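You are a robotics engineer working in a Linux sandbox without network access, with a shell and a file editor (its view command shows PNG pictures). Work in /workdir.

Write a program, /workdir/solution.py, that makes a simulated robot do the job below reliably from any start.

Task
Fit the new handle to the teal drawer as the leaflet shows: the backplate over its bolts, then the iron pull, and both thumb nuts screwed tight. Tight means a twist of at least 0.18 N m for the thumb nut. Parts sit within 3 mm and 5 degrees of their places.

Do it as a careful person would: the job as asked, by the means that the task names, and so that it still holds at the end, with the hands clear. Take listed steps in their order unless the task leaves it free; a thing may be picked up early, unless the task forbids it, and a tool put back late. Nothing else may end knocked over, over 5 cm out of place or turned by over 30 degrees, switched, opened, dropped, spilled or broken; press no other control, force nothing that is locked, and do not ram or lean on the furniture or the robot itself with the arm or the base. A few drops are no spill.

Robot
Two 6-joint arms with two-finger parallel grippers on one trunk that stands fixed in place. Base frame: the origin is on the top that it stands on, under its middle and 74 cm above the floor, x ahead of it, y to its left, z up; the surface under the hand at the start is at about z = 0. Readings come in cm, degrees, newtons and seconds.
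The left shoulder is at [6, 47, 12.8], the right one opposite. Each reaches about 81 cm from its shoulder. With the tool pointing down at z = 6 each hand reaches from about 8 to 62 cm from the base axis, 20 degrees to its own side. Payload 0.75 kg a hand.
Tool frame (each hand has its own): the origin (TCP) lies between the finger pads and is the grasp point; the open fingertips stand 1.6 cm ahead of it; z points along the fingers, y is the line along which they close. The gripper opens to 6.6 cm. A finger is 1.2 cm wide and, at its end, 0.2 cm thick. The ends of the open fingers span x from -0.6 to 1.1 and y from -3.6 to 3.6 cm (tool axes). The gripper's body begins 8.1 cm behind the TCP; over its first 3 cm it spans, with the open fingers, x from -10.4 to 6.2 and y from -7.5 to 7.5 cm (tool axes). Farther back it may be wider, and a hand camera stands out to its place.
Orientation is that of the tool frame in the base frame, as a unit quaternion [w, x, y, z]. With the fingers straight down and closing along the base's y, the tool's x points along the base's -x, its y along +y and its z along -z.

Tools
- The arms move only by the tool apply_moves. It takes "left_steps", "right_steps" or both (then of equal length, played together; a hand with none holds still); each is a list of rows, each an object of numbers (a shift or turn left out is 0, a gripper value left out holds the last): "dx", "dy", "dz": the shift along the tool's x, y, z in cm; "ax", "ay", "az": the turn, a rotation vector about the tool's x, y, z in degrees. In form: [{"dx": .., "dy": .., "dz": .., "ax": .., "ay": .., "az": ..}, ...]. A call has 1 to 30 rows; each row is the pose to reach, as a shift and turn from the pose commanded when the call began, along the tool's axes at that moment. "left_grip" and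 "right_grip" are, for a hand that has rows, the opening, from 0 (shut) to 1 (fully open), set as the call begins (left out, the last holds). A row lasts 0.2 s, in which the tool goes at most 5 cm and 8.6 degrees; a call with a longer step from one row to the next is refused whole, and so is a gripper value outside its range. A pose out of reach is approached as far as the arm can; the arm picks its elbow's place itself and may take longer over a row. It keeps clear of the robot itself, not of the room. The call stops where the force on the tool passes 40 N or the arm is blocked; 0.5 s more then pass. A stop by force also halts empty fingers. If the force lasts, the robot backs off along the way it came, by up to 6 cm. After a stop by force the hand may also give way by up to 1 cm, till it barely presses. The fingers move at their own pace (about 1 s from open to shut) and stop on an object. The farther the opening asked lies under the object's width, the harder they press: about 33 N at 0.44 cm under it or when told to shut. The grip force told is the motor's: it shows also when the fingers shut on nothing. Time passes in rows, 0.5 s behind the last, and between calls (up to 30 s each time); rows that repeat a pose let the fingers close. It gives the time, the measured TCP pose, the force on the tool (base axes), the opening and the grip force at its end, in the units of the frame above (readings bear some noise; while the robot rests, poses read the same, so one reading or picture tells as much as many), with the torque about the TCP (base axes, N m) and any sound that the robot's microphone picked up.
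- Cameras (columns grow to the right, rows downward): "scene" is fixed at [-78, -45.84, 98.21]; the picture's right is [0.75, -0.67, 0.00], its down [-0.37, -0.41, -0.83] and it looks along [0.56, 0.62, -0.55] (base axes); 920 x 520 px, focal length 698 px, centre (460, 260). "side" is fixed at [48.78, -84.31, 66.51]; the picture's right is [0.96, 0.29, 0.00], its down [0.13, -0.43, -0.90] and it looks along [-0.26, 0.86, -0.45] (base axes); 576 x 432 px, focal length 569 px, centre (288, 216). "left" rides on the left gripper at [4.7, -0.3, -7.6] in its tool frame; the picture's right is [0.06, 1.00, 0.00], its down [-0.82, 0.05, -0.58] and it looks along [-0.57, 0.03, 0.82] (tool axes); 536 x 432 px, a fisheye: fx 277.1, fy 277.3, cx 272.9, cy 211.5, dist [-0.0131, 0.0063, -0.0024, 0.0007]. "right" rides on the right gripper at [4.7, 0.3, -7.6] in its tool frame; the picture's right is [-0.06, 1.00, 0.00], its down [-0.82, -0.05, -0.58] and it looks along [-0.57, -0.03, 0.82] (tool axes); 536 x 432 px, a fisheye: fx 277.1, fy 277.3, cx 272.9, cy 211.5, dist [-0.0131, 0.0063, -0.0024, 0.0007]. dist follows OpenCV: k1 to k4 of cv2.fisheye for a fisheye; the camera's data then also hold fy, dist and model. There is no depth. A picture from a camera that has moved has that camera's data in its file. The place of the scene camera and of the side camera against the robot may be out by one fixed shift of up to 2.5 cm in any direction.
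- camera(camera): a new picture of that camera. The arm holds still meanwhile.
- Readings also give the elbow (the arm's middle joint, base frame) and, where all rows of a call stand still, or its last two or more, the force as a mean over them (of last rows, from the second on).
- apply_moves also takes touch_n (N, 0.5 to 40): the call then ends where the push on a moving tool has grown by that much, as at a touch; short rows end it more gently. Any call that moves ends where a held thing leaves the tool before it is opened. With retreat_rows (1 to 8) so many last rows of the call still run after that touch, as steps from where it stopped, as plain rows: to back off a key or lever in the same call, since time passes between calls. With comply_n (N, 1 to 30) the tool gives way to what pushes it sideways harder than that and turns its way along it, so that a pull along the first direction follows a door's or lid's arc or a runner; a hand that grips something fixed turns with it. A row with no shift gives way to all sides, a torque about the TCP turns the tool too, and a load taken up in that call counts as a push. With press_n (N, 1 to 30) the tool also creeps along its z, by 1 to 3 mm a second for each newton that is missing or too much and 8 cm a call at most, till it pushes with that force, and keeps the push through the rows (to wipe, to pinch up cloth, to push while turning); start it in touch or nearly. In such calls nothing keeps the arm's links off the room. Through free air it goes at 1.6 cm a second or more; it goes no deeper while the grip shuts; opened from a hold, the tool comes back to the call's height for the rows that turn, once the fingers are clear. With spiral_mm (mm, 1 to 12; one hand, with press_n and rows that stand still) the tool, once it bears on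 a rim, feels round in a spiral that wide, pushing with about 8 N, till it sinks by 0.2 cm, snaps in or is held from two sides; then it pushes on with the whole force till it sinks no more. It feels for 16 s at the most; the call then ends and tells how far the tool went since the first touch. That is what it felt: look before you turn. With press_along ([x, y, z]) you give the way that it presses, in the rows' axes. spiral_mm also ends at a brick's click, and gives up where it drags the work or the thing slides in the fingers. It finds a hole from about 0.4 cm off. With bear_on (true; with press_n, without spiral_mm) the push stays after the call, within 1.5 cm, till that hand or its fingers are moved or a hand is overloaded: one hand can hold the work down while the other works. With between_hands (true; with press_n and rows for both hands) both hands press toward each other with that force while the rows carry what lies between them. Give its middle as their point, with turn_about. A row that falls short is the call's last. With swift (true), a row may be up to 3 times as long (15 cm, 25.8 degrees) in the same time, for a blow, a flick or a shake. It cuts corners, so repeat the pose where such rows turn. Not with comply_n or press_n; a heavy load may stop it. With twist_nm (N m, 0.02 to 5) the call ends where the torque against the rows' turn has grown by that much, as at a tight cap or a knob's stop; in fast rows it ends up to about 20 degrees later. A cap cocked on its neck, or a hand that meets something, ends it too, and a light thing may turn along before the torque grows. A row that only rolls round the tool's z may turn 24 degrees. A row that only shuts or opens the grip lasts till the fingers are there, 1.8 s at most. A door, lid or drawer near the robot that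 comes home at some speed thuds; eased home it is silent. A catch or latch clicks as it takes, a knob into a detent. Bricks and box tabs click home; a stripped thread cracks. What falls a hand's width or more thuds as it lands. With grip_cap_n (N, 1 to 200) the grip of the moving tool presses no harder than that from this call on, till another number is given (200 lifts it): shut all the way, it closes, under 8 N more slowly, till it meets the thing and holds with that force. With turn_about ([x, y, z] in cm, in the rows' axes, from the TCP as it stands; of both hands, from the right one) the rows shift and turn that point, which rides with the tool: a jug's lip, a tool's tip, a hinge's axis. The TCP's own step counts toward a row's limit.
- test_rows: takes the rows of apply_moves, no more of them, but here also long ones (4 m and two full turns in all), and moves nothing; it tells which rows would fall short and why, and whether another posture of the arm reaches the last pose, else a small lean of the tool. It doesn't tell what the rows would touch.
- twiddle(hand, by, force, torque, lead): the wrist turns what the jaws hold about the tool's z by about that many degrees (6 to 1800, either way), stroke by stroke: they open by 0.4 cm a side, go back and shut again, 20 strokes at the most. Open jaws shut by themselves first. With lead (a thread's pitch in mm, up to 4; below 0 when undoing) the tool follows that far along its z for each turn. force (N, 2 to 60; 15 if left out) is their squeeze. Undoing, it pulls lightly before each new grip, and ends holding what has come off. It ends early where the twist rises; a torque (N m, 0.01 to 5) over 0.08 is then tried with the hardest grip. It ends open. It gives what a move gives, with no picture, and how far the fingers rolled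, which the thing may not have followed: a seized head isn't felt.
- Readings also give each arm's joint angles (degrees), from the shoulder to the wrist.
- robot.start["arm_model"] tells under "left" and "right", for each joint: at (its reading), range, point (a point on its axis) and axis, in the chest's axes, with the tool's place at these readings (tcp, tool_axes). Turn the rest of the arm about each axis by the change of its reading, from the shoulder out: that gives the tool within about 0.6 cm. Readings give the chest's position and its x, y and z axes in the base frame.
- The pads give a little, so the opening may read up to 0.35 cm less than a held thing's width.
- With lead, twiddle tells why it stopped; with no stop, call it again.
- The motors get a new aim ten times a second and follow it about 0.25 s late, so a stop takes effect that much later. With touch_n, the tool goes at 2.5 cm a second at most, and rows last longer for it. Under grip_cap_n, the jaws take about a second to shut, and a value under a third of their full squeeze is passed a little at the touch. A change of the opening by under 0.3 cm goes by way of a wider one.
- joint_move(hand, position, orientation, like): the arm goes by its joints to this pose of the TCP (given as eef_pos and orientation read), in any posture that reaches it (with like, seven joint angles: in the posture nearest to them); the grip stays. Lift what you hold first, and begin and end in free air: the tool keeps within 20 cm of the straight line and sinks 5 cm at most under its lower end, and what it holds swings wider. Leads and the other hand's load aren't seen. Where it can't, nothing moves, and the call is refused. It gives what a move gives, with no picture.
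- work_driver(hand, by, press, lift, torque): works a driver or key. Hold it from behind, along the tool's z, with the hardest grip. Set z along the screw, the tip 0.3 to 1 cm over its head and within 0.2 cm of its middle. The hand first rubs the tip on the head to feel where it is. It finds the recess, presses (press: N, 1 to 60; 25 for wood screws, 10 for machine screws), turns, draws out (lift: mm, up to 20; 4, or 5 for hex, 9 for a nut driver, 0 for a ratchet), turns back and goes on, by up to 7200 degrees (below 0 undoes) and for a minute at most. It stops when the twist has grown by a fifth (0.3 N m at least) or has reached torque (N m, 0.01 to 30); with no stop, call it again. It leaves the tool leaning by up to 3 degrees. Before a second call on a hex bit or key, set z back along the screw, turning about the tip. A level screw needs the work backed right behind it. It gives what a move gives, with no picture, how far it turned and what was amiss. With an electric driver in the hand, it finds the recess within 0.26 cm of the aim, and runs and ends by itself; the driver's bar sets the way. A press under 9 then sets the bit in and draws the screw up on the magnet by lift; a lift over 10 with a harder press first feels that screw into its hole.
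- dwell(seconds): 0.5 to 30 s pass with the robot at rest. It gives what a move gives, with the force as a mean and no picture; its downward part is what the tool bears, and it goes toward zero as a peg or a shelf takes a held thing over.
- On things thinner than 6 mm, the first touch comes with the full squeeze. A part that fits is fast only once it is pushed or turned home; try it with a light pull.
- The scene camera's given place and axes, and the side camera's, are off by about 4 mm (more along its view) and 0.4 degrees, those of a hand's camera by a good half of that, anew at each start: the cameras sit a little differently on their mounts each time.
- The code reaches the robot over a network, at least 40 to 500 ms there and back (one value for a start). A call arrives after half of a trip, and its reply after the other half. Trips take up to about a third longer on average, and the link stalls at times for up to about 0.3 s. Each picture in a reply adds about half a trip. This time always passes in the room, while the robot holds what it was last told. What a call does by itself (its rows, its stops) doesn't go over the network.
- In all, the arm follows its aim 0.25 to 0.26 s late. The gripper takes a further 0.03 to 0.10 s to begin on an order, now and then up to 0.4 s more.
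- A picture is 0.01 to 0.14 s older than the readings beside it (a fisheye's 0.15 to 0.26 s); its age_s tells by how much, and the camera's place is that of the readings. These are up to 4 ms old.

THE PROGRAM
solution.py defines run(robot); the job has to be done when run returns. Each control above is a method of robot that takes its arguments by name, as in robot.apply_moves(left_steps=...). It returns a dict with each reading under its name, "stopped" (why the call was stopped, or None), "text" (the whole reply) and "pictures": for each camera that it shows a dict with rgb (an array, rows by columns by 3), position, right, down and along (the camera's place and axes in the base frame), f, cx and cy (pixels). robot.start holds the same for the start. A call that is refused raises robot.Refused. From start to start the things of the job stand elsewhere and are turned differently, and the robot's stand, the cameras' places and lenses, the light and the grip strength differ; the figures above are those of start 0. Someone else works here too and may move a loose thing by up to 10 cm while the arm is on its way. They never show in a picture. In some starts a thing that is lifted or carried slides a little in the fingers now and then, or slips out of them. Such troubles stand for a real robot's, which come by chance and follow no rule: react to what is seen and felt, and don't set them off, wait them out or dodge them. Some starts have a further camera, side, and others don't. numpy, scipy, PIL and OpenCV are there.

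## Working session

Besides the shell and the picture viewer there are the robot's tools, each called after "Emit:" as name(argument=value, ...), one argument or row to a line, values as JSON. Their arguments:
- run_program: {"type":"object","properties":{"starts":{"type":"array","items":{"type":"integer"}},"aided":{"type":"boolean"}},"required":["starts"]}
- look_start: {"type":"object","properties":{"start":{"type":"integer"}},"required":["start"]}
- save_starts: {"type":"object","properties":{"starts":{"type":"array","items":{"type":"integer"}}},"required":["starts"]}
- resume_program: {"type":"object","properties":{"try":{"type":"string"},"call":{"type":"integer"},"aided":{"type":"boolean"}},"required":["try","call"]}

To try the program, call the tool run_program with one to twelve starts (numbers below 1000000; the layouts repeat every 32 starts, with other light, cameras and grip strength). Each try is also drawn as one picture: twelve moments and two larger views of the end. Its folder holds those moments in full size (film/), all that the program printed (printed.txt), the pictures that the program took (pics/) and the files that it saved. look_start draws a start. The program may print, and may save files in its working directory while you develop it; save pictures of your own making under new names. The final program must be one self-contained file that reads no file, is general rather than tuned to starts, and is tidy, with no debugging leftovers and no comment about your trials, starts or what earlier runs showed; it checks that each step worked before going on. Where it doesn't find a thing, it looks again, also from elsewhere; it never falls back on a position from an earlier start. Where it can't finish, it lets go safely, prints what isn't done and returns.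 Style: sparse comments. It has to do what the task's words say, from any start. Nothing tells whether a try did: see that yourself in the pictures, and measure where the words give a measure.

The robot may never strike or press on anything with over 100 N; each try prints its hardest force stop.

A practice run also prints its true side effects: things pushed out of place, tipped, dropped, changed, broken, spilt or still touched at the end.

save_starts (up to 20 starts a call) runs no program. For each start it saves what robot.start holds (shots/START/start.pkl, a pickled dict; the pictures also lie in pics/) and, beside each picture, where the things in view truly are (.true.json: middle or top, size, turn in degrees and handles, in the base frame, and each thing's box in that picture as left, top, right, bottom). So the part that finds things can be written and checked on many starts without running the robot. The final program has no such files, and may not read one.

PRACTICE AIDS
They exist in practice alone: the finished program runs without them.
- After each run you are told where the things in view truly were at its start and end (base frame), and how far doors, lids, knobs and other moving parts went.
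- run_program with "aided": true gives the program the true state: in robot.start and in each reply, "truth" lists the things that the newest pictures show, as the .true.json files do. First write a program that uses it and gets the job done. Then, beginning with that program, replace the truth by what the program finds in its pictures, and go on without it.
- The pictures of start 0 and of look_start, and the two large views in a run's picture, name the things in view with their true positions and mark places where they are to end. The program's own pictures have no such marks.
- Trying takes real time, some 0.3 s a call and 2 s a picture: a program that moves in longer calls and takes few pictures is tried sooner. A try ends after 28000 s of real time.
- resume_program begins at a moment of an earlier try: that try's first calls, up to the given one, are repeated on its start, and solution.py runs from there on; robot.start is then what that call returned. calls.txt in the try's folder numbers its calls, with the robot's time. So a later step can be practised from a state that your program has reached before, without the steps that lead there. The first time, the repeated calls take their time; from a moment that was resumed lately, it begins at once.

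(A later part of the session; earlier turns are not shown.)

```bash
cd /workdir && wc -l src/*.py && cat dev.sh build.sh && ./dev.sh && cat src/c_room.py
```

```text
  411 src/a_vision.py
  262 src/b_kin.py
  367 src/c_room.py
  204 src/d_eyes.py
  457 src/e_job.py
   22 src/x1.py
   33 src/x2.py
   11 src/y_resume.py
   43 src/z_dev.py
 1810 total
#!/bin/bash
cd /workdir; ./build.sh src/a_vision.py src/b_kin.py src/c_room.py src/d_eyes.py src/e_job.py src/z_dev.py
#!/bin/bash
cd /workdir; cat "$@" | grep -v '#DEV' > solution.py; python3 -c "import ast;ast.parse(open('solution.py').read())"
from b_kin import *  #DEV


# ------------------------------------------------------------------- parts

def white(view):
    return np.minimum(view.r, view.b)


def grey(view):
    return view.b - 1.5 * view.r


def dark(view):
    return -view.g


def yellow(view):
    return (view.r + view.g) / 2 - view.b


def golden(view):
    return 100 * yellow(view) / (yellow(view) + 2 * view.b + 22)


def brass(view):
    return 2 * np.clip(golden(view), 5, 40)


def teal(view):
    return np.clip((view.g - view.r) / (view.g + view.r + 20), -0.02, 0.08)


@dataclass(eq=False)
class Kind:
    name: str
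    shape: Shape
    on_table: Callable
    on_drawer: Callable
    edges: tuple
    edges_held: tuple
    width: float
    openings: tuple
    grip_height: float
    depths: tuple
    seat: float
    turns: tuple
    shifts: tuple
    rolls: tuple
    pitches: tuple = (12, 24, 35, 46)
    most_lean: float = 54
    topples: tuple = ()

    def __post_init__(self):
        corners = np.vstack(self.shape.pieces)
        self.low, self.high = corners.min(0), corners.max(0)
        self.points = lattice(self.low, self.high)
        self.turns = np.array([turn(z=a) for a in self.turns])
        self.holes = np.array([(hole[0], 0, 0) for hole in self.shape.holes] or [(0, 0, 0)], float)
        self.topples = [up(-apply(R, corners)[:, 2].min()) @ R for R in self.topples]
        leans = list(itertools.product(self.shifts, either_way(self.pitches), either_way(self.rolls)))
        self.grasps = np.array([grasp_pose((x, y, self.grip_height), 0, pitch, roll)
                                @ pose((-0.25, 0, self.depths[1] - TIP + self.width / 2 * np.radians(min(abs(roll), 12))))
                                for (x, y), pitch, roll in leans])
        self.awkward = np.array([x * x + 2 * y * y + min(abs(pitch) / 15, 3) ** 2
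                                 + 7 * min(abs(roll) / min(self.rolls[-1], 36), 1.2) ** 2
                                 for (x, y), pitch, roll in leans])

    def landing(self, grasp):
        """A hand can lean only so far, so a toppled part is set down askew, or on its side for a further turn.

        Gives the grasp as if the part then stood upright, and the cost of what remains to be done.
        """
        axis = np.cross(grasp[:3, 2], (0, 0, 1)) * (1, self is THUMB_NUT, 0) + 1e-9
        lean = np.degrees(np.arctan2(norm(axis), -grasp[2, 2]))
        rest = 0 if lean < 85 else 95 if lean < 150 else 180
        askew = np.clip(lean - rest - self.most_lean, 0, 7 if rest else 25)
        pivot = up(self.grip_height)
        return pivot @ pose(r=-(rest + askew) * unit(axis)) @ inv(pivot) @ grasp, rest / 4 + (askew / 10) ** 2

    def image(self, view, held=False):
        return np.dstack([feature(view) for feature in (self.edges_held if held else self.edges)]).squeeze()


@dataclass(eq=False)
class Part:
    kind: Kind
    pose: np.ndarray = None
    last: np.ndarray = None
    fitted: np.ndarray = None
    fell: bool = False


def either_way(values):
    return [0] + [way * value for value in values for way in (-1, 1)]


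def lattice(low, high, step=2.0):
    axes = [np.linspace(a, b, int(np.ceil((b - a) / step)) + 1) for a, b in zip(low, high)]
    P = np.stack(np.meshgrid(*axes), -1).reshape(-1, 3)
    return P[((P == low) | (P == high)).any(1)]


BACKPLATE = Kind("backplate", PLATE, white, white, (white,), (white,), width=3.9, openings=(6.6, 5.2), grip_height=0.2,
                 depths=(0.1, 0.55), seat=0.0, turns=(0, 180), rolls=(6, 12),
                 shifts=tuple(itertools.product(either_way((1.6, 4)), either_way((0.8,)))))
HANDLE = Kind("pull", PULL, grey, dark, (grey, dark), (dark,), width=1.3, openings=(3.6, 2.6, 2.1), grip_height=BAR,
              depths=(0.1, 1.2), seat=0.4, turns=(0, 180), rolls=(12, 24, 36, 48, 64, 81, 99),
              shifts=((0, 0), (-1.5, 0), (1.5, 0)), topples=(turn(x=99),))
THUMB_NUT = Kind("thumb nut", NUT, brass, brass, (yellow, golden), (yellow, golden), width=2.5, openings=(4.4, 3.5),
                 grip_height=1.05, depths=(0.2, 0.85), seat=0.9, turns=range(0, 360, 20), rolls=(6, 12),
                 shifts=((0, 0),), pitches=(12, 24, 35, 46, 56, 66, 90, 134, 144, 175),
                 topples=tuple(turn(y=tilt) @ up(-0.8) for tilt in (45, 90, 180)))


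# -------------------------------------------------------------------- room

def hand_points(width):
    """Points on the gripper's body, and on its fingertips, in the tool's frame."""
    h = width / 2
    finger = [lattice((-0.2 - 0.35 * d, h, TIP - d), (0.9 + 0.27 * d, h + 0.25 + 0.33 * d, TIP - d), 2.5)
              for d in (0, 1.5, 3, 4.5, 6)]
    finger = [np.vstack([P, P * [1, -1, 1]]) for P in finger]
    body = [lattice((-3, -7.5, -9.5), (3, 7.5, -6.2)), lattice((4, -1.1, -8.6), (6.2, 1.1, -6.6), 2.2),
            lattice((-10.4, -2.5, -12.1), (-4.4, 2.5, -8.1))]
    return np.vstack(body + finger[2:]), np.vstack(finger[:2])


class Box:
    def __init__(self, low, high, T=np.eye(4)):
        self.inward, self.half = inv(T @ pose(np.add(low, high) / 2)), np.subtract(high, low) / 2

    def distance(self, P):
        d = abs(apply(self.inward, P)) - self.half
        return norm(np.maximum(d, 0), axis=-1) + np.minimum(d.max(-1), 0)

    def gap(self, clouds):
        """Least distance of each cloud of points; those far off get only a lower bound."""
        middle = clouds.mean(1)
        gap = self.distance(middle) - norm(clouds[0] - middle[0], axis=1).max()
        gap[gap < 7] = self.distance(clouds[gap < 7]).min(1)
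        return gap

    def hides(self, eye, P):
        origin = apply(self.inward, eye)
        ray = apply(self.inward, P) - origin + 1e-9
        a, b = (-self.half - origin) / ray, (self.half - origin) / ray
        return np.maximum(np.minimum(a, b).max(-1), 0) < np.minimum(np.maximum(a, b).min(-1), 1)


class Room:
    """What the arms must keep clear of, and the choice of grasps and ways that do so."""

    def __init__(self, belief, arms, parts):
        self.belief, self.arms, self.parts = belief, arms, parts
        self.leaflet, self.rest = None, None
        self.robot = [Box((-3, -3, 0), (3, 3, 90), turn(y=-15)), Box((-5, -5, 0), (5, 5, 6))]
        feet = [pose(arm.links.shoulder * [1, 1, 0]) for arm in arms]
        self.robot += [Box((-20, -6, 0), (5.5, 6, 17), foot) for foot in feet]
        self.bases = [Box((-20, -10.3, 2.5), (10.3, 10.3, 9.5), foot) for foot in feet]

    def drawer_box(self):
        return Box((-16, -5.6, -TOP), (16, 5.6, 0), self.belief.drawer)

    def in_sight(self):
        boxes = self.robot + ([] if self.belief.base is None else [self.drawer_box()])
        return boxes + ([] if self.leaflet is None else [Box((-0.3, -21.5, -1), (0.5, 21.5, 33), self.leaflet)])

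    def borders(self):
        """Other things line the work area, so keep within what the job takes up."""
        used = np.vstack([(0, 0, 0)] + [apply(p.pose, p.kind.points) for p in self.parts if p.pose is not None])
        far = max(used[:, 0].max() + 2, 43 if self.leaflet is None else 52)
        return [*self.bases, Box((0, -90, -5), (20, 90, 33), pose((far, 0, 0), (0, 35, 0))),
                Box((22, max(used[:, 1].max() + 5, 53), 0), (80, 120, 24)),
                Box((18, -120, 0), (80, min(used[:, 1].min() - 4, -20), 3.6))]

    def loose(self, but):
        boxes = [Box(p.kind.low, p.kind.high, p.pose) for p in self.parts
                 if p is not but and p.pose is not None and p.fitted is None]
        if self.rest is not None and not (but and but.kind is BACKPLATE):
            boxes.append(Box((-8, -2.8, -1.4), (8, 2.8, 0), self.rest))
        return boxes

    def fittings(self):
        if self.belief.base is None:
            return []
        bar = [Box((-3.2, -0.7, 0), (3.2, 0.7, 4.4), self.belief.drawer) for p in self.parts
               if p.kind is HANDLE and p.fitted is not None]
        return bar + [Box((-9, -0.5, 0), (9, 0.5, 2.2), self.belief.drawer)]

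    def floor(self, p):
        return TOP if self.belief.base is not None and self.drawer_box().distance([*p[:2], 1]) < 0 else 0.0

    def clearance(self, arm, q, width, part=None, cargo=None):
        T, joints, _ = arm.links.frames(q + arm.error[:6])
        body, tips = hand_points(width)
        if cargo is not None:
            body = np.vstack([body, tips, cargo])
        body, tips = apply_each(T, body), apply_each(T, tips)
        links = np.concatenate([np.linspace(joints[2], joints[4], 9, axis=1),
                                np.linspace(joints[4], T[:, :3, 3], 7, axis=1)[:, 1:4]], 1)
        gaps = [body[..., 2].min(1)]
        for box in self.in_sight() + self.borders():
            gaps += [box.gap(body), box.distance(links).min(1) - 3.8]
        for box in self.loose(part):
            gaps += [box.gap(body), box.gap(tips) + 0.7]
        return np.min(gaps + [box.gap(body) for box in self.fittings()], 0)

    def cost(self, arm, T, width, part=None, backs=(0, 3, 6, 9), headroom=3):
        """How poorly the arm can stand at each tool pose of T and back away from it; infinite where it cannot."""
        flat = T.reshape(-1, 4, 4)
        q = arm.angles(flat)
        cost = (np.maximum(42 - q[:, 2], 0) / 10) ** 2 + (q[:, 5] / 140) ** 4
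        gap = np.where(arm.links.allows(q) & arm.links.allows(arm.angles(up(headroom) @ flat)), 2.0, 0.0)
        for back in backs:
            live = gap > 0.3
            if live.any():
                q = arm.posture(flat[live] @ up(-back))
                gap[live] = np.minimum(gap[live], self.clearance(arm, q, width, part))
        return np.where(gap > 0.3, cost + 4 * (2 - gap) ** 2, np.inf).reshape(T.shape[:-2])

    def put_costs(self, arm, part, sites, grasps):
        """Cost of setting the part on each site (rows) with each grasp (columns), and the best turn for it.

        A nut is judged against its bolt well only from steeply above.
        """
        T = (np.array(sites)[:, None] @ part.kind.turns)[:, :, None] @ grasps
        cost = self.cost(arm, T, part.kind.openings[1], part, (0, 6))
        level = np.array(sites)[:, 2, 3, None, None]
        cost[(level > TOP - 1) & (T[..., 2, 2] > -0.65)] = np.inf
        if part.kind is THUMB_NUT:
            pitch = np.degrees(np.arcsin(np.clip(-T[..., 2, 0], 0, 1)))
            cost += np.where(level > TOP + 1, np.where(pitch < 19, (pitch / 5) ** 2, np.inf), 0)
        return cost.min(1), cost.argmin(1)

    def take_options(self, arm, part):
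        """Cost, tool pose in the part's frame and opening of the best way to take the part with each grasp."""
        kind, options = part.kind, []
        for extra, width in enumerate(kind.openings):
            G = kind.turns[:, None] @ kind.grasps
            T = part.pose @ G
            sunk = self.floor(part.pose[:3, 3]) + 0.05 - apply_each(T, hand_points(width)[1])[..., 2].min(-1)
            back = np.maximum(sunk, 0) / np.maximum(-T[..., 2, 2], 0.1)
            G[..., 3] -= back[..., None] * G[..., 2]
            aside = abs(inv(G) @ [0, 0, kind.grip_height, 1])[..., 1]
            fits = (back <= kind.depths[1] - kind.depths[0]) & (aside + kind.width / 2 + 0.35 < width / 2)
            fits &= T[..., 2, 2] < -0.55
            cost = np.full(fits.shape, np.inf)
            cost[fits] = self.cost(arm, part.pose @ G[fits], width, part) + extra + 4 * T[fits][:, 2, 1] ** 2
            options += zip(cost, G, itertools.repeat(width))
        costs, poses, widths = map(np.array, zip(*options))
        best = costs.argmin(0)
        return costs.min(0) + kind.awkward, poses[best, np.arange(len(best))], widths[best]

    def halfway_sites(self, part, goals):
        """Free places to set the part down for a new grasp, and the cost from each of them on to a goal."""
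        kind, D = part.kind, self.belief.drawer
        yaws = (0,) if kind is THUMB_NUT else (0, 45, 90, 135)
        sites = np.array([pose((x, y, 0), (0, 0, yaw)) for x in range(10, 42, 4) for y in range(-10, 44, 4)
                          for yaw in yaws])
        clouds = apply_each(sites, kind.points)
        gap = np.min([box.gap(clouds) for box in self.in_sight() + self.borders() + self.loose(None)], 0)
        toppled = tilt_of(part.pose) > 20
        sites, cramped = sites[gap > 3], toppled * np.maximum(12 - gap[gap > 3], 0)
        if kind is THUMB_NUT and not toppled:
            sites, cramped = np.array([*sites, *(D @ pose((x, 0, 0)) for x in (-13.4, 13.4))]), 0
        plain = (abs(kind.grasps[:, 1, 2]) + abs(kind.grasps[:, 1, 3]) < 0.01) & (kind.awkward < 8.5)
        onward = np.full(len(sites), np.inf)
        for arm in self.arms:
            last = self.put_costs(arm, part, goals, kind.grasps[plain])[0].min(0) + kind.awkward[plain]
            some = np.argsort(last)[:3]
            first = self.put_costs(arm, part, sites, kind.grasps[plain][some])[0]
            onward = np.minimum(onward, (first + last[some]).min(1))
        onward += cramped + 0.05 * norm((sites - part.pose)[:, :2, 3], axis=1) + (9 if kind is THUMB_NUT else 19)
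        return sites[onward < np.inf], onward[onward < np.inf]

    def plan_grasp(self, part, goals):
        """The arm, grasp and opening that bring the part to a goal most easily, if need be by a halfway site."""
        takes = {arm: self.take_options(arm, part) for arm in self.arms}

        def best(sites, onward, count, landing):
            plans = []
            for arm, (costs, grasps, widths) in takes.items():
                puts, extra = map(np.array, zip(*map(landing, grasps)))
                some = [i for i in np.argsort(costs + extra)[:count] if costs[i] < np.inf]
                if some and len(sites):
                    put = (self.put_costs(arm, part, sites, puts[some])[0] + onward).min(0)
                    plans += [(costs[i] + extra[i] + c, arm, grasps[i], widths[i]) for i, c in zip(some, put)]
            return min(plans, key=lambda plan: plan[0], default=(np.inf,))

        plan = best(goals, 0, None, lambda grasp: (grasp, 0))
        if plan[0] > 12:
            sites, onward = self.halfway_sites(part, goals)
            plan = min(plan, best(sites, onward[:, None], 10, part.kind.landing), key=lambda plan: plan[0])
        if plan[0] == np.inf:
            raise Trouble(f"no hand can take the {part.kind.name} where it lies")
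        return plan

    def best_site(self, arm, grasp, sites, onward=0):
        cost, turns = self.put_costs(arm, arm.load, sites, grasp[None])
        i = (cost[:, 0] + onward).argmin()
        return sites[i] @ arm.load.kind.turns[turns[i, 0]] if cost[i, 0] < np.inf else None

    def plan_set_down(self, arm, goals):
        """Poses of load and tool for a new grasp; what tilt the arm cannot make up for, the table will level."""
        part = arm.load
        sites, onward = self.halfway_sites(part, goals)
        back = np.inf if tilt_of(part.pose) > 20 else 10 if arm.askew else 100
        for hold in map(arm.eased_hold, (0, 0.35, 0.7, 1)):
            grasp, _ = part.kind.landing(inv(hold))
            W = self.best_site(arm, grasp, [*sites, part.pose], np.r_[onward, back])
            if W is not None:
                return W, W @ grasp
        return part.pose, part.pose @ inv(hold)

    def way_out(self, arm):
        """Shift that brings a part just grasped to where it can rise freely."""
        cargo, plans = apply(arm.hold, arm.load.kind.points), []
        shifts = [-3 * arm.tool[:3, 2], (0, 0, 3), *lathe([(1.5, 1), (3, 1), (5, 1), (7, 1)], n=12)]
        for shift in shifts:
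            way = np.array([up(z) @ pose(shift) @ arm.tool for z in (0, 3, 7, 11)])
            gaps = [box.gap(apply_each(way, cargo)).min() for box in self.in_sight() + self.bases]
            gaps += [box.distance(apply(way[0], cargo)).min() + 0.7 for box in self.loose(arm.load)]
            gaps += [self.clearance(arm, arm.posture(way), arm.width, arm.load).min() + 0.5]
            gaps += [1.5 if arm.links.allows(arm.angles(way[0])) else 0]
            plans.append(min(gaps) - 0.03 * norm(shift[:2]) * bool(plans))
        return np.array(shifts[np.argmax(plans)])

    def route(self, arm, T):
        """Postures that lead to T: up as far as needed, across by the joints, and down."""
        def rise(T):
            way = arm.posture(np.array([up(z) @ T for z in range(0, 36, 4)]))
            gaps = self.clearance(arm, way, arm.width, arm.load, cargo)
            return list(way[np.cumprod(gaps >= min(gaps[0] - 0.2, 0.8)) > 0])

        def gap(*qs):
            way = np.vstack([np.linspace(a, b, int(abs(b - a).max() / 2.5) + 2) for a, b in zip(qs, qs[1:])])
            return self.clearance(arm, way, arm.width, arm.load, cargo).min()

        cargo = apply(arm.hold, arm.load.kind.points) if arm.load else np.zeros((0, 3))
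        out, down = rise(arm.tool), rise(T)
        pairs = sorted(itertools.product(range(len(out)), range(len(down))), key=sum)
        hub = arm.posture(grasp_pose((24, 26 * arm.sign, 33), 0))
        for margin, via in ((3, []), (1.5, []), (1.5, [hub]), (0.5, [hub])):
            for i, j in pairs:
                if gap(out[i], *via, down[j]) > margin:
                    return out[1:i + 1] + via + down[j::-1]
        raise Trouble("there is no clear way for the arm")

    def viewpoint(self, arms, points, distances, used=()):
        """The arm and tool pose from which most of the points are seen, away from the places in `used`."""
        plans = []
        for arm in arms:
            T = np.array([grasp_pose(points.mean(0), heading, pitch) @ pose([0.17 * d, 0, -d] - arm.mount[:3, 3])
                          for heading in range(0, 360, 15) for pitch in (-30, -10, 10, 30, 45, 58) for d in distances])
            cost = self.cost(arm, T, OPEN, backs=(0, -3))
            clear = arm.unhidden(OPEN)
            for c, tool in zip(cost[cost < np.inf], T[cost < np.inf]):
                eye = (tool @ arm.mount)[:3, 3]
                seen = sample(clear, arm.lens.pixels(apply(inv(tool @ arm.mount), points)))
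                seen *= ~np.any([box.hides(eye, points + [0, 0, 0.3]) for box in self.in_sight()], 0)
                sight = eye - points.mean(0)
                c += 30 * (1 - seen.mean()) + 15 * (1 - unit(sight)[2]) + 0.25 * norm(sight)
                plans.append((c + sum(max(0, 12 - norm(eye - p)) for p in used), arm, tool))
        if not plans:
            raise Trouble("no hand gets near enough to look")
        return min(plans, key=lambda plan: plan[0])[1:]
```

```bash
cd /workdir && cat src/e_job.py
```

```text
from d_eyes import *  #DEV


# --------------------------------------------------------------------- job

LOOKOUTS = ((36, 18), (17, 24), (40, 36), (20, 4), (8, 22), (26, 46))
TIGHT = 0.18
FRICTION = 0.03


class Unfinished(Exception):
    pass


class Job:
    def __init__(self, robot):
        self.robot, self.belief = robot, Belief()
        self.arms = [Arm(robot, side, self.belief.x[slot]) for side, slot in Belief.SLOTS.items()]
        self.parts = [Part(BACKPLATE), Part(HANDLE), Part(THUMB_NUT), Part(THUMB_NUT)]
        self.room = Room(self.belief, self.arms, self.parts)
        self.eyes = Eyes(self.room)
        self.false_leads, self.viewed_from = [], []

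    def persist(self, step, tries, *arguments):
        for _ in range(tries):
            try:
                return step(*arguments)
            except (Trouble, self.robot.Refused) as trouble:
                reason = str(trouble)
                print("Trying again:", reason)
                note('^^^', reason[:60], [t[:3] for n in ('backplate', 'iron pull', 'thumb') for t in true(n) if not (arguments and isinstance(arguments[0], Part)) or n[-4:] in arguments[0].kind.name])  #LOG
            if sum(arm.knocks for arm in self.arms) > 5:
                raise Unfinished("the hands keep meeting something")
        raise Unfinished(reason)

    # moving

    def travel(self, arm, T, width=None):
        for other in self.arms:
            if other is not arm:
                self.park(other)
        self.arm, width = arm, None if arm.load else width
        way = [arm.q] + self.room.route(arm, T)
        if width is not None and width > arm.width + 0.3 and len(way) > 2:
            arm.follow(way[1:-1], 3)
            way = way[-2:]
        arm.follow(way[1:], 3, rest=3, width=width)
        arm.trim_lag(way[-2])

    def park(self, arm):
        if arm.sign * arm.tool[1, 3] < 41 or arm.tool[2, 3] < 28:
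            arm.follow(self.room.route(arm, grasp_pose((27, 45 * arm.sign, 33), 0)), 3, rest=2)

    def let_go(self):
        arm, part = self.arm, self.arm.load
        part.pose, arm.load = arm.tool @ arm.hold, None
        arm.grip(part.kind.openings[1])
        arm.slide(arm.tool @ up(-4))

    # finding

    def lookouts(self, first):
        for some in (LOOKOUTS[:2], LOOKOUTS[2:]):
            for arm in [first] if first.load else sorted(self.arms, key=lambda arm: arm is not first):
                for x, y in some:
                    poses = np.array([grasp_pose((x, y * arm.sign, z), 0, pitch, roll * arm.sign)
                                      for z in (33, 28) for pitch, roll in ((0, 0), (8, -12), (12, -25))])
                    cost = self.room.cost(arm, poses, OPEN, backs=(0,)) + 0.5 * np.arange(len(poses))
                    if cost.min() < np.inf:
                        yield arm, poses[cost.argmin()]

    def find_drawer(self, views=()):
        score, W = max(map(self.eyes.spot_drawer, views), key=lambda found: found[0], default=(0, None))
        note('drawer hint', score, W is not None and untwist(W))  #LOG
        for arm, T in self.lookouts(self.arm):
            if score > 0.5:
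                break
            self.travel(arm, T, OPEN)
            score, W = self.eyes.spot_drawer(self.eyes.look(arm))
        if score <= 0.5:
            raise Trouble("the drawer is not in view")
        self.belief.place_drawer(W)
        self.study_drawer(self.arm)

    def study_drawer(self, arm):
        """Two views of the drawer give its place and how far the arm's readings are off."""
        for distances in ((26, 32, 40), (18, 23, 29, 36)):
            top = apply(self.belief.drawer, lattice((-16, -5.6, 0), (16, 5.6, 0), 3))
            self.travel(*self.room.viewpoint([arm], top, distances, self.viewed_from), OPEN)
            self.viewed_from.append(arm.camera[:3, 3])
            self.eyes.follow_drawer(arm, self.eyes.look(arm))
        note('calibrated', arm.side, arm.error, untwist(self.belief.drawer))  #LOG

    def view_from(self, arm, T):
        if not arm.calibrated:
            self.study_drawer(arm)
        self.travel(arm, T, OPEN)
        return self.eyes.look(arm)

    def take_in(self, views, parts, least=0.58, near=None):
        """Give each of the parts that has no known place the likeliest one in the pictures."""
        for kind in {part.kind: None for part in parts if part.pose is None}:
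            found = [(quality - 0.2 * sum(norm(W[:2, 3] - p) < 2 for k, p in self.false_leads if k is kind), W)
                     for view in views for quality, W in self.eyes.search(view, kind)]
            for quality, W in sorted(found, key=lambda f: (0 if near is None else 0.02 * norm(f[1][:3, 3] - near)) - f[0]):
                alike = [part for part in self.parts if part.kind is kind]
                missing = [part for part in parts if part.kind is kind and part.pose is None]
                known = any(p.pose is not None and norm((p.pose - W)[:2, 3]) < 2.2 for p in alike)
                if quality > least and missing and not known:
                    self.set_place(missing[0], W)

    def set_place(self, part, W):
        part.pose = W
        if part.kind is BACKPLATE and abs(W[2, 3] - 1.4) < 0.5:
            self.room.rest = W

    def survey(self):
        views = [self.view_from(arm, T) for arm, T in itertools.islice(self.lookouts(self.arms[0]), 2)]
        for view in views:
            self.eyes.find_leaflet(view)
        self.take_in(views, self.parts)

    def find(self, part):
        """Look for a part, first about the place where it was last known and then all over the table."""
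        used = []
        for radius, distances in ((7, (24, 30, 38)), (13, (34, 42)), (13, (34, 42))) if part.last is not None else ():
            around = part.last * [1, 1, 0] + lathe([(radius, 0), (radius / 2, 0), (1, 0)], n=10)
            around[:, 2] = [self.room.floor(p) for p in around]
            arms = [arm for arm in self.arms if arm.calibrated]
            view = self.view_from(*self.room.viewpoint(arms, around, distances, used))
            used.append(view.T[:3, 3])
            self.take_in([view], [part], near=part.last)
            if part.pose is not None:
                return
        others = [part] + [other for other in self.parts if other is not part]
        for least in (0.58, 0.42):
            for arm, T in self.lookouts(self.arms[part.kind is THUMB_NUT]):
                view = self.view_from(arm, T)
                if self.room.leaflet is None:
                    self.eyes.find_leaflet(view)
                self.take_in([view], others if least > 0.5 else [part], least)
                if part.pose is not None:
                    return
        raise Unfinished(f"the {part.kind.name} is not to be seen")

    def look_again(self, part):
        """Measure the part from where the hand is; follow it if it has moved."""
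        view, before = self.eyes.look(self.arm), part.pose
        if before[2, 3] > TOP - 2:
            self.belief.loosen_drawer()
            self.eyes.follow_drawer(self.arm, view)
        quality, W = self.eyes.measure(view, part.kind, before)
        if part.kind is THUMB_NUT and (part.fell or quality < 0.55):
            quality, W = self.eyes.lie_of_nut(view, W)
        note(' part', part.kind.name, quality, untwist(inv(before) @ W)); show('part', view, [(part.kind.shape, inv(view.T) @ W)])  #LOG
        if quality < 0.62:
            part.pose, part.last = None, before[:3, 3]
            self.take_in([view], [part], max(quality, 0.55), part.last)
        if part.pose is before or (part.pose is None and quality > 0.55):
            self.set_place(part, W)
        if part.pose is None:
            self.false_leads.append((part.kind, before[:2, 3]))
            raise Trouble(f"the {part.kind.name} is not where it was")
        part.fell = part.pose is not W and (part.fell or tilt_of(before) > 20)

    # handling

    def pick(self, part, goals):
        _, arm, grasp, width = self.room.plan_grasp(part, goals)
        note('plan', part.kind.name, _, arm.side, untwist(grasp @ turn(y=180)), width)  #LOG
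        if not arm.calibrated:
            self.study_drawer(arm)
        planned = part.pose @ grasp
        bearable = self.room.cost(arm, planned, width, part) + 4
        self.travel(arm, planned @ up(-9), width)
        for back in (3.5, 0, None):
            self.look_again(part)
            T = part.pose @ grasp
            off = untwist(inv(planned) @ T)
            if norm(off[:3]) > (2.5 if back else 0.6) or norm(off[3:]) > 12 or self.room.cost(arm, T, width, part) > bearable:
                raise Trouble(f"the {part.kind.name} has moved")
            planned = T
            if back is not None:
                arm.slide(T @ up(-back), 1.5 if back else 0.7)
            else:
                arm.settle(T, (0.15, 0.15, 0.12, 1, 2, 1) if part.kind is THUMB_NUT else (0.3, 0.15, 0.13, 1, 2, 1))
        hold = inv(arm.tool) @ part.pose
        hold[1, 3] -= (hold @ [0, 0, part.kind.grip_height, 1])[1]
        arm.load, arm.askew = part, False
        arm.hold = arm.taken = arm.settled = hold
        arm.grip(0)
        note('grasped', arm.width, untwist(turn(y=180) @ hold))  #LOG
        T, shift = arm.tool, self.room.way_out(arm)
        note('way out', shift)  #LOG
        if shift[2] < 1.5:
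            arm.slide(up(shift[2]) @ T)
        arm.slide(pose(shift) @ T)

    def watch(self):
        """Measure the drawer, and the held part, anew; gives the part's pose in the drawer's frame."""
        arm = self.arm
        view = self.eyes.look(arm)
        self.eyes.follow_load(arm, view)
        self.belief.loosen_drawer()
        self.eyes.follow_drawer(arm, view)
        return inv(self.eyes.front) @ arm.tool @ arm.hold

    def set_down(self, W, T):
        arm, part = self.arm, self.arm.load
        floor = self.room.floor(W[:3, 3])
        self.travel(arm, up(3 + max(floor - apply(T @ arm.hold, part.kind.points)[:, 2].min(), 0)) @ T)
        lowest = apply(T, hand_points(part.kind.openings[1])[1])[:, 2].min()
        arm.slide(up(max(floor - lowest, 0) + 0.05) @ T, 0.5)
        part.fell = arm.askew or tilt_of(part.pose) > 20
        self.let_go()
        part.pose = W

    def slip_on(self, W):
        """Bring the held part over the bolts that stand at W, see that they enter it, lower it and let go."""
        arm, part = self.arm, self.arm.load
        nut = part.kind is THUMB_NUT
        self.travel(arm, up(TOP + BOLT + 2.2 - W[2, 3]) @ W @ inv(arm.hold))
        self.watch()
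        seat = min((seat @ R for seat in self.seats(part) for R in part.kind.turns),
                   key=lambda seat: norm(untwist(inv(self.eyes.front @ seat) @ W) * [1, 1, 1, 0, 0, 0.3]))
        seat[2, 3] = 0

        def tool_at(z, aside=(0, 0)):
            return self.eyes.front @ pose((*aside, z)) @ seat @ inv(arm.hold)

        def offset():
            holes = apply(self.watch(), part.kind.holes) - apply(seat, part.kind.holes)
            note('  holes', holes.ravel(), arm.lag[1], [t[:3] for t in true({'pull': 'iron pull', 'thumb nut': 'thumb'}.get(part.kind.name, 'backplate')) if t[0][2] > 10])  #LOG
            return norm(holes[:, :2], axis=1).max(), holes[:, 2].max()

        def check_hold():
            if arm.askew or self.room.cost(arm, W @ inv(arm.hold), part.kind.openings[1], part, (0,)) == np.inf:
                raise Trouble(f"the {part.kind.name} has turned in the fingers")

        if norm((tool_at(BOLT + 2.2) - arm.tool)[:3, 3]) > 2.5:
            raise Trouble("the drawer or the held part has moved")
        for ahead, across in ((0, 0), (0, 0), (0.14, 0), (-0.14, 0), (0, 0.14), (0, -0.14), (0.28, 0), (-0.28, 0)):
            aside = (inv(self.eyes.front) @ arm.tool)[:2, :2] @ (ahead, across)
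            check_hold()
            arm.slide(tool_at(BOLT + 1, aside), 0.7)
            offset()
            check_hold()
            arm.settle(tool_at(BOLT + 0.6, aside), (0.06, 0.06, 0.25, 1, 0.6, 4 if nut else 0.25), arm.hold)
            entered = tool_at(BOLT - (0.5 if nut else 0.8), aside)
            arm.slide(entered, 0.35)
            arm.settle(entered, (0.15, 0.15, 0.25, 3, 1.5, 5), arm.hold, 3)
            miss, height = offset()
            if miss < 0.6 and height < BOLT - (0.15 if nut else 0.35):
                break
            arm.slide(up(0.9) @ arm.tool, 0.7)
        else:
            arm.askew = True
            raise Trouble(f"the {part.kind.name} does not go over its bolts")
        if not nut:
            T = tool_at(part.kind.seat + 0.25)
            arm.slide(up(max(TOP + 0.2 - apply(T, hand_points(part.kind.openings[1])[1])[:, 2].min(), 0)) @ T, 0.4)
        self.let_go()
        part.pose = self.eyes.front @ up(1.55 if nut else part.kind.seat) @ seat
        if not nut:
            self.look_again(part)

    def seats(self, part):
        if part.kind is not THUMB_NUT:
            return [up(part.kind.seat)]
        taken = [other.fitted[0, 3] for other in self.parts if other.kind is THUMB_NUT and other.fitted is not None]
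        return [pose((x, 0, 1.55)) for x in (SPAN, -SPAN) if x not in taken]

    def seat_of(self, part):
        """The seat that the part has been seen on, if any."""
        if part.pose is None or self.arm.load:
            return None
        X = inv(self.eyes.front) @ part.pose
        for seat in self.seats(part):
            off = min((apply(X @ R, part.kind.holes) - apply(seat, part.kind.holes) for R in part.kind.turns), key=norm)
            if norm(off) < 3: note('  seat?', off.ravel(), tilt_of(X))  #LOG
            if (abs(off) < ((1, 1, 2) if part.kind is THUMB_NUT else (0.25, 0.2, 0.28))).all() and tilt_of(X) < 4:
                return seat
        return None

    def bring(self, part):
        """Carry the part to its seat, by way of a new grasp if need be."""
        for _ in range(5):
            if not self.arm.load and part.pose is None:
                self.find(part)
            if not self.arm.load and part.fell:
                arms = [arm for arm in self.arms if arm.calibrated]
                self.travel(*self.room.viewpoint(arms, apply(part.pose, part.kind.points), (14, 18, 23, 30)), OPEN)
                self.look_again(part)
            if self.seat_of(part) is not None:
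                return self.seat_of(part)
            goals = [self.belief.drawer @ seat for seat in self.seats(part)]
            if not self.arm.load:
                self.pick(part, goals)
            W = None if self.arm.askew else self.room.best_site(self.arm, inv(self.arm.hold), goals)
            note('site', W is not None and untwist(W))  #LOG
            if W is None:
                self.set_down(*self.room.plan_set_down(self.arm, goals))
            else:
                self.slip_on(W)
        raise Trouble(f"the {part.kind.name} is not in its place yet")

    # screwing

    def screwing_pose(self, arm, seat, height, lean):
        """Tool over a bolt with its fingertips at this height and the wrist in the middle of its roll."""
        nut = apply(self.eyes.front, (*seat[:2, 3], 2))
        away = nut - arm.links.shoulder
        T = grasp_pose(nut, np.degrees(np.arctan2(away[1], away[0])), lean) @ up(2 - height - TIP)
        return T @ turn(z=-arm.angles(T)[5])

    def plan_screwing(self, part, seat):
        """The arm for a bolt, the lean it needs to reach it, its range of roll there, and the roll for looking."""
        rolls, plans = np.arange(-130, 131, 10), []
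        for arm, lean in itertools.product(self.arms, range(0, 11)):
            T = self.screwing_pose(arm, seat, 1.2, lean) @ np.array([turn(z=roll) for roll in rolls])
            cost = self.room.cost(arm, T, 3.5, part, (0,), headroom=0.5)
            runs, _ = ndi.label(cost < cost.min() + 7)
            free = runs == 1 + np.argmax(np.bincount(runs, minlength=2)[1:])
            if free.sum() > 4:
                plans.append((cost.min() + 0.3 * (~free).sum() + lean - (arm is self.arm), arm, lean, rolls[free]))
        if not plans:
            raise Unfinished("no hand can stand over the bolt")
        _, arm, lean, (low, *_, high) = min(plans, key=lambda plan: plan[0])
        along = yaw_of(inv(self.screwing_pose(arm, seat, 0, lean)) @ self.eyes.front)
        facing = min(wrap(along + np.array([60, -60, 120, -120])), key=abs)
        return arm, lean, low, high, np.clip(facing, low, high - 40)

    def nut_height(self, part, seat):
        view = self.eyes.look(self.arm)
        self.belief.loosen_drawer()
        self.eyes.follow_drawer(self.arm, view)
        height = self.eyes.height_on_bolt(view, seat)
        if height is None:
            part.pose, part.last, part.fell = None, part.pose[:3, 3], True
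            raise Trouble("the thumb nut is not on its bolt")
        part.pose = self.eyes.front @ pose((*seat[:2, 3], height))
        return height

    def run_along(self, T, begin, end, by):
        """Spin the nut with a light grip, in strokes from one roll of the wrist to another; true while it runs free."""
        arm = self.arm
        arm.settle(T, (0.07, 0.07, 0.12, 0.8, 0.8, 5), up(1.2))
        aim, trim, free = arm.posture(T, 4), np.zeros(6), True
        for _ in range(int(np.ceil(by / abs(end - begin)))):
            stance = aim + SAG + trim
            arm.roll(stance, begin)
            trim = np.clip(trim + 0.5 * (aim - arm.q), -0.6 * PLAY, 0.6 * PLAY)
            arm.pinch(THUMB_NUT, 16)
            free = arm.roll(stance, end, pace=12, twist_nm=0.08)
            centred = abs(arm.width - THUMB_NUT.width) < 0.2
            note('  stroke', round(arm.q[5] - begin), free, arm.torque, arm.width, (inv(self.eyes.front) @ arm.tool @ up(TIP))[:3, 3], trim[:3], [t[:3] for t in true('thumb') if norm(t[0][:2] - arm.tool[:2, 3]) < 4])  #LOG
            arm.grip(3.6)
            if not centred:
                raise Trouble("the thumb nut has rolled off the pads")
            if not free:
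                break
        arm.roll(stance, aim[5])
        return free

    def wrench(self, T, way):
        """A short stroke with the hardest grip and the nut in the middle of the pads; gives the twist reached."""
        arm, twists = self.arm, []
        arm.settle(T @ pose((-0.22, 0, 0)), (0.08, 0.08, 0.1, 0.8, 0.8, 3), up(1.2))
        stance = arm.q + arm.lag
        arm.pinch(THUMB_NUT)
        while len(twists) < 4 and max(twists, default=0) < 0.3:
            arm.roll(stance, stance[5] + way * (6 + 4 * len(twists)), rest=2)
            twists.append(way * arm.torque - FRICTION)
        note('  wrench', np.array(twists), arm.lag[5], arm.width, (inv(self.eyes.front) @ arm.tool @ up(TIP))[:3, 3], [t[:3] for t in true('thumb') if norm(t[0][:2] - arm.tool[:2, 3]) < 4])  #LOG
        arm.grip(3.6)
        arm.roll(stance, stance[5])
        return max(twists)

    def tighten(self, part, seat, tool_at):
        """Wrench till the twist is well beyond tight or will not grow; gives it, or None if the nut still runs."""
        twists = []
        while len(twists) < 12 and sum(np.clip(np.array(twists) - TIGHT, 0, 0.09)) < 0.2:
            if len(twists) % 3 == 0:
                height = self.nut_height(part, seat)
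            twists.append(self.wrench(tool_at(max(height + 0.3, 1.25)) @ turn(z=12 * (len(twists) % 3)), 1))
            if twists[-1] < 0.07:
                return None
        return max(twists)

    def screw(self, part, seat):
        arm, lean, low, high, facing = self.plan_screwing(part, seat)
        if not arm.calibrated:
            self.study_drawer(arm)

        def tool_at(height):
            return self.screwing_pose(arm, seat, height, lean) @ turn(z=facing)

        note('screw', arm.side, lean, low, high, facing)  #LOG
        self.travel(arm, self.screwing_pose(arm, seat, 4.6, lean + 4) @ turn(z=facing), 3.7)
        self.nut_height(part, seat)
        arm.slide(tool_at(1.8), 0.6)
        try:
            for _ in range(8):
                if self.run_along(tool_at(max(self.nut_height(part, seat) + 0.1, 1.4)), low, high, 1300):
                    continue
                twist = self.tighten(part, seat, tool_at)
                if twist and self.nut_height(part, seat) < part.kind.seat + 0.3:
                    return twist
                if twist:
                    for _ in range(4):
                        self.wrench(tool_at(1.6), -1)
                    self.run_along(tool_at(1.6), high, low, 720)
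            raise Trouble("the thumb nut does not run down its bolt")
        finally:
            arm.grip(3.7)
            arm.slide(up(3.5) @ arm.tool)

    def fit(self, part):
        if self.eyes.lost:
            self.find_drawer()
        seat = self.bring(part)
        if part.kind is THUMB_NUT:
            twist = self.screw(part, seat)
            print(f"Twist on the thumb nut: {twist:.2f} N m{'' if twist >= TIGHT else ', which is not tight'}.")
            seat = pose((*seat[:2, 3], part.kind.seat))
        part.fitted = seat

    def leave(self):
        arm = self.arm
        if arm.load:
            self.set_down(arm.load.pose, arm.load.pose @ inv(arm.eased_hold(1)))
        if arm.width < 3:
            arm.grip(3.7)
        for arm in self.arms:
            self.park(arm)

    def work(self):
        for arm in self.arms:
            self.eyes.fit_fingers(arm, arm.lens)
        try:
            self.persist(self.find_drawer, 3, map(View, self.robot.start["pictures"].values()))
            self.persist(self.survey, 3)
            for part in self.parts:
                self.persist(self.fit, 16, part)
                print(f"The {part.kind.name} is fitted.")
        except Unfinished as reason:
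            print(f"Stopped: {reason}.")
            print("Not fitted:", ", ".join(part.kind.name for part in self.parts if part.fitted is None))
        try:
            self.persist(self.leave, 3)
        except Unfinished as reason:
            print(f"The hands are not clear: {reason}.")


def run(robot):
    Job(robot).work()
```

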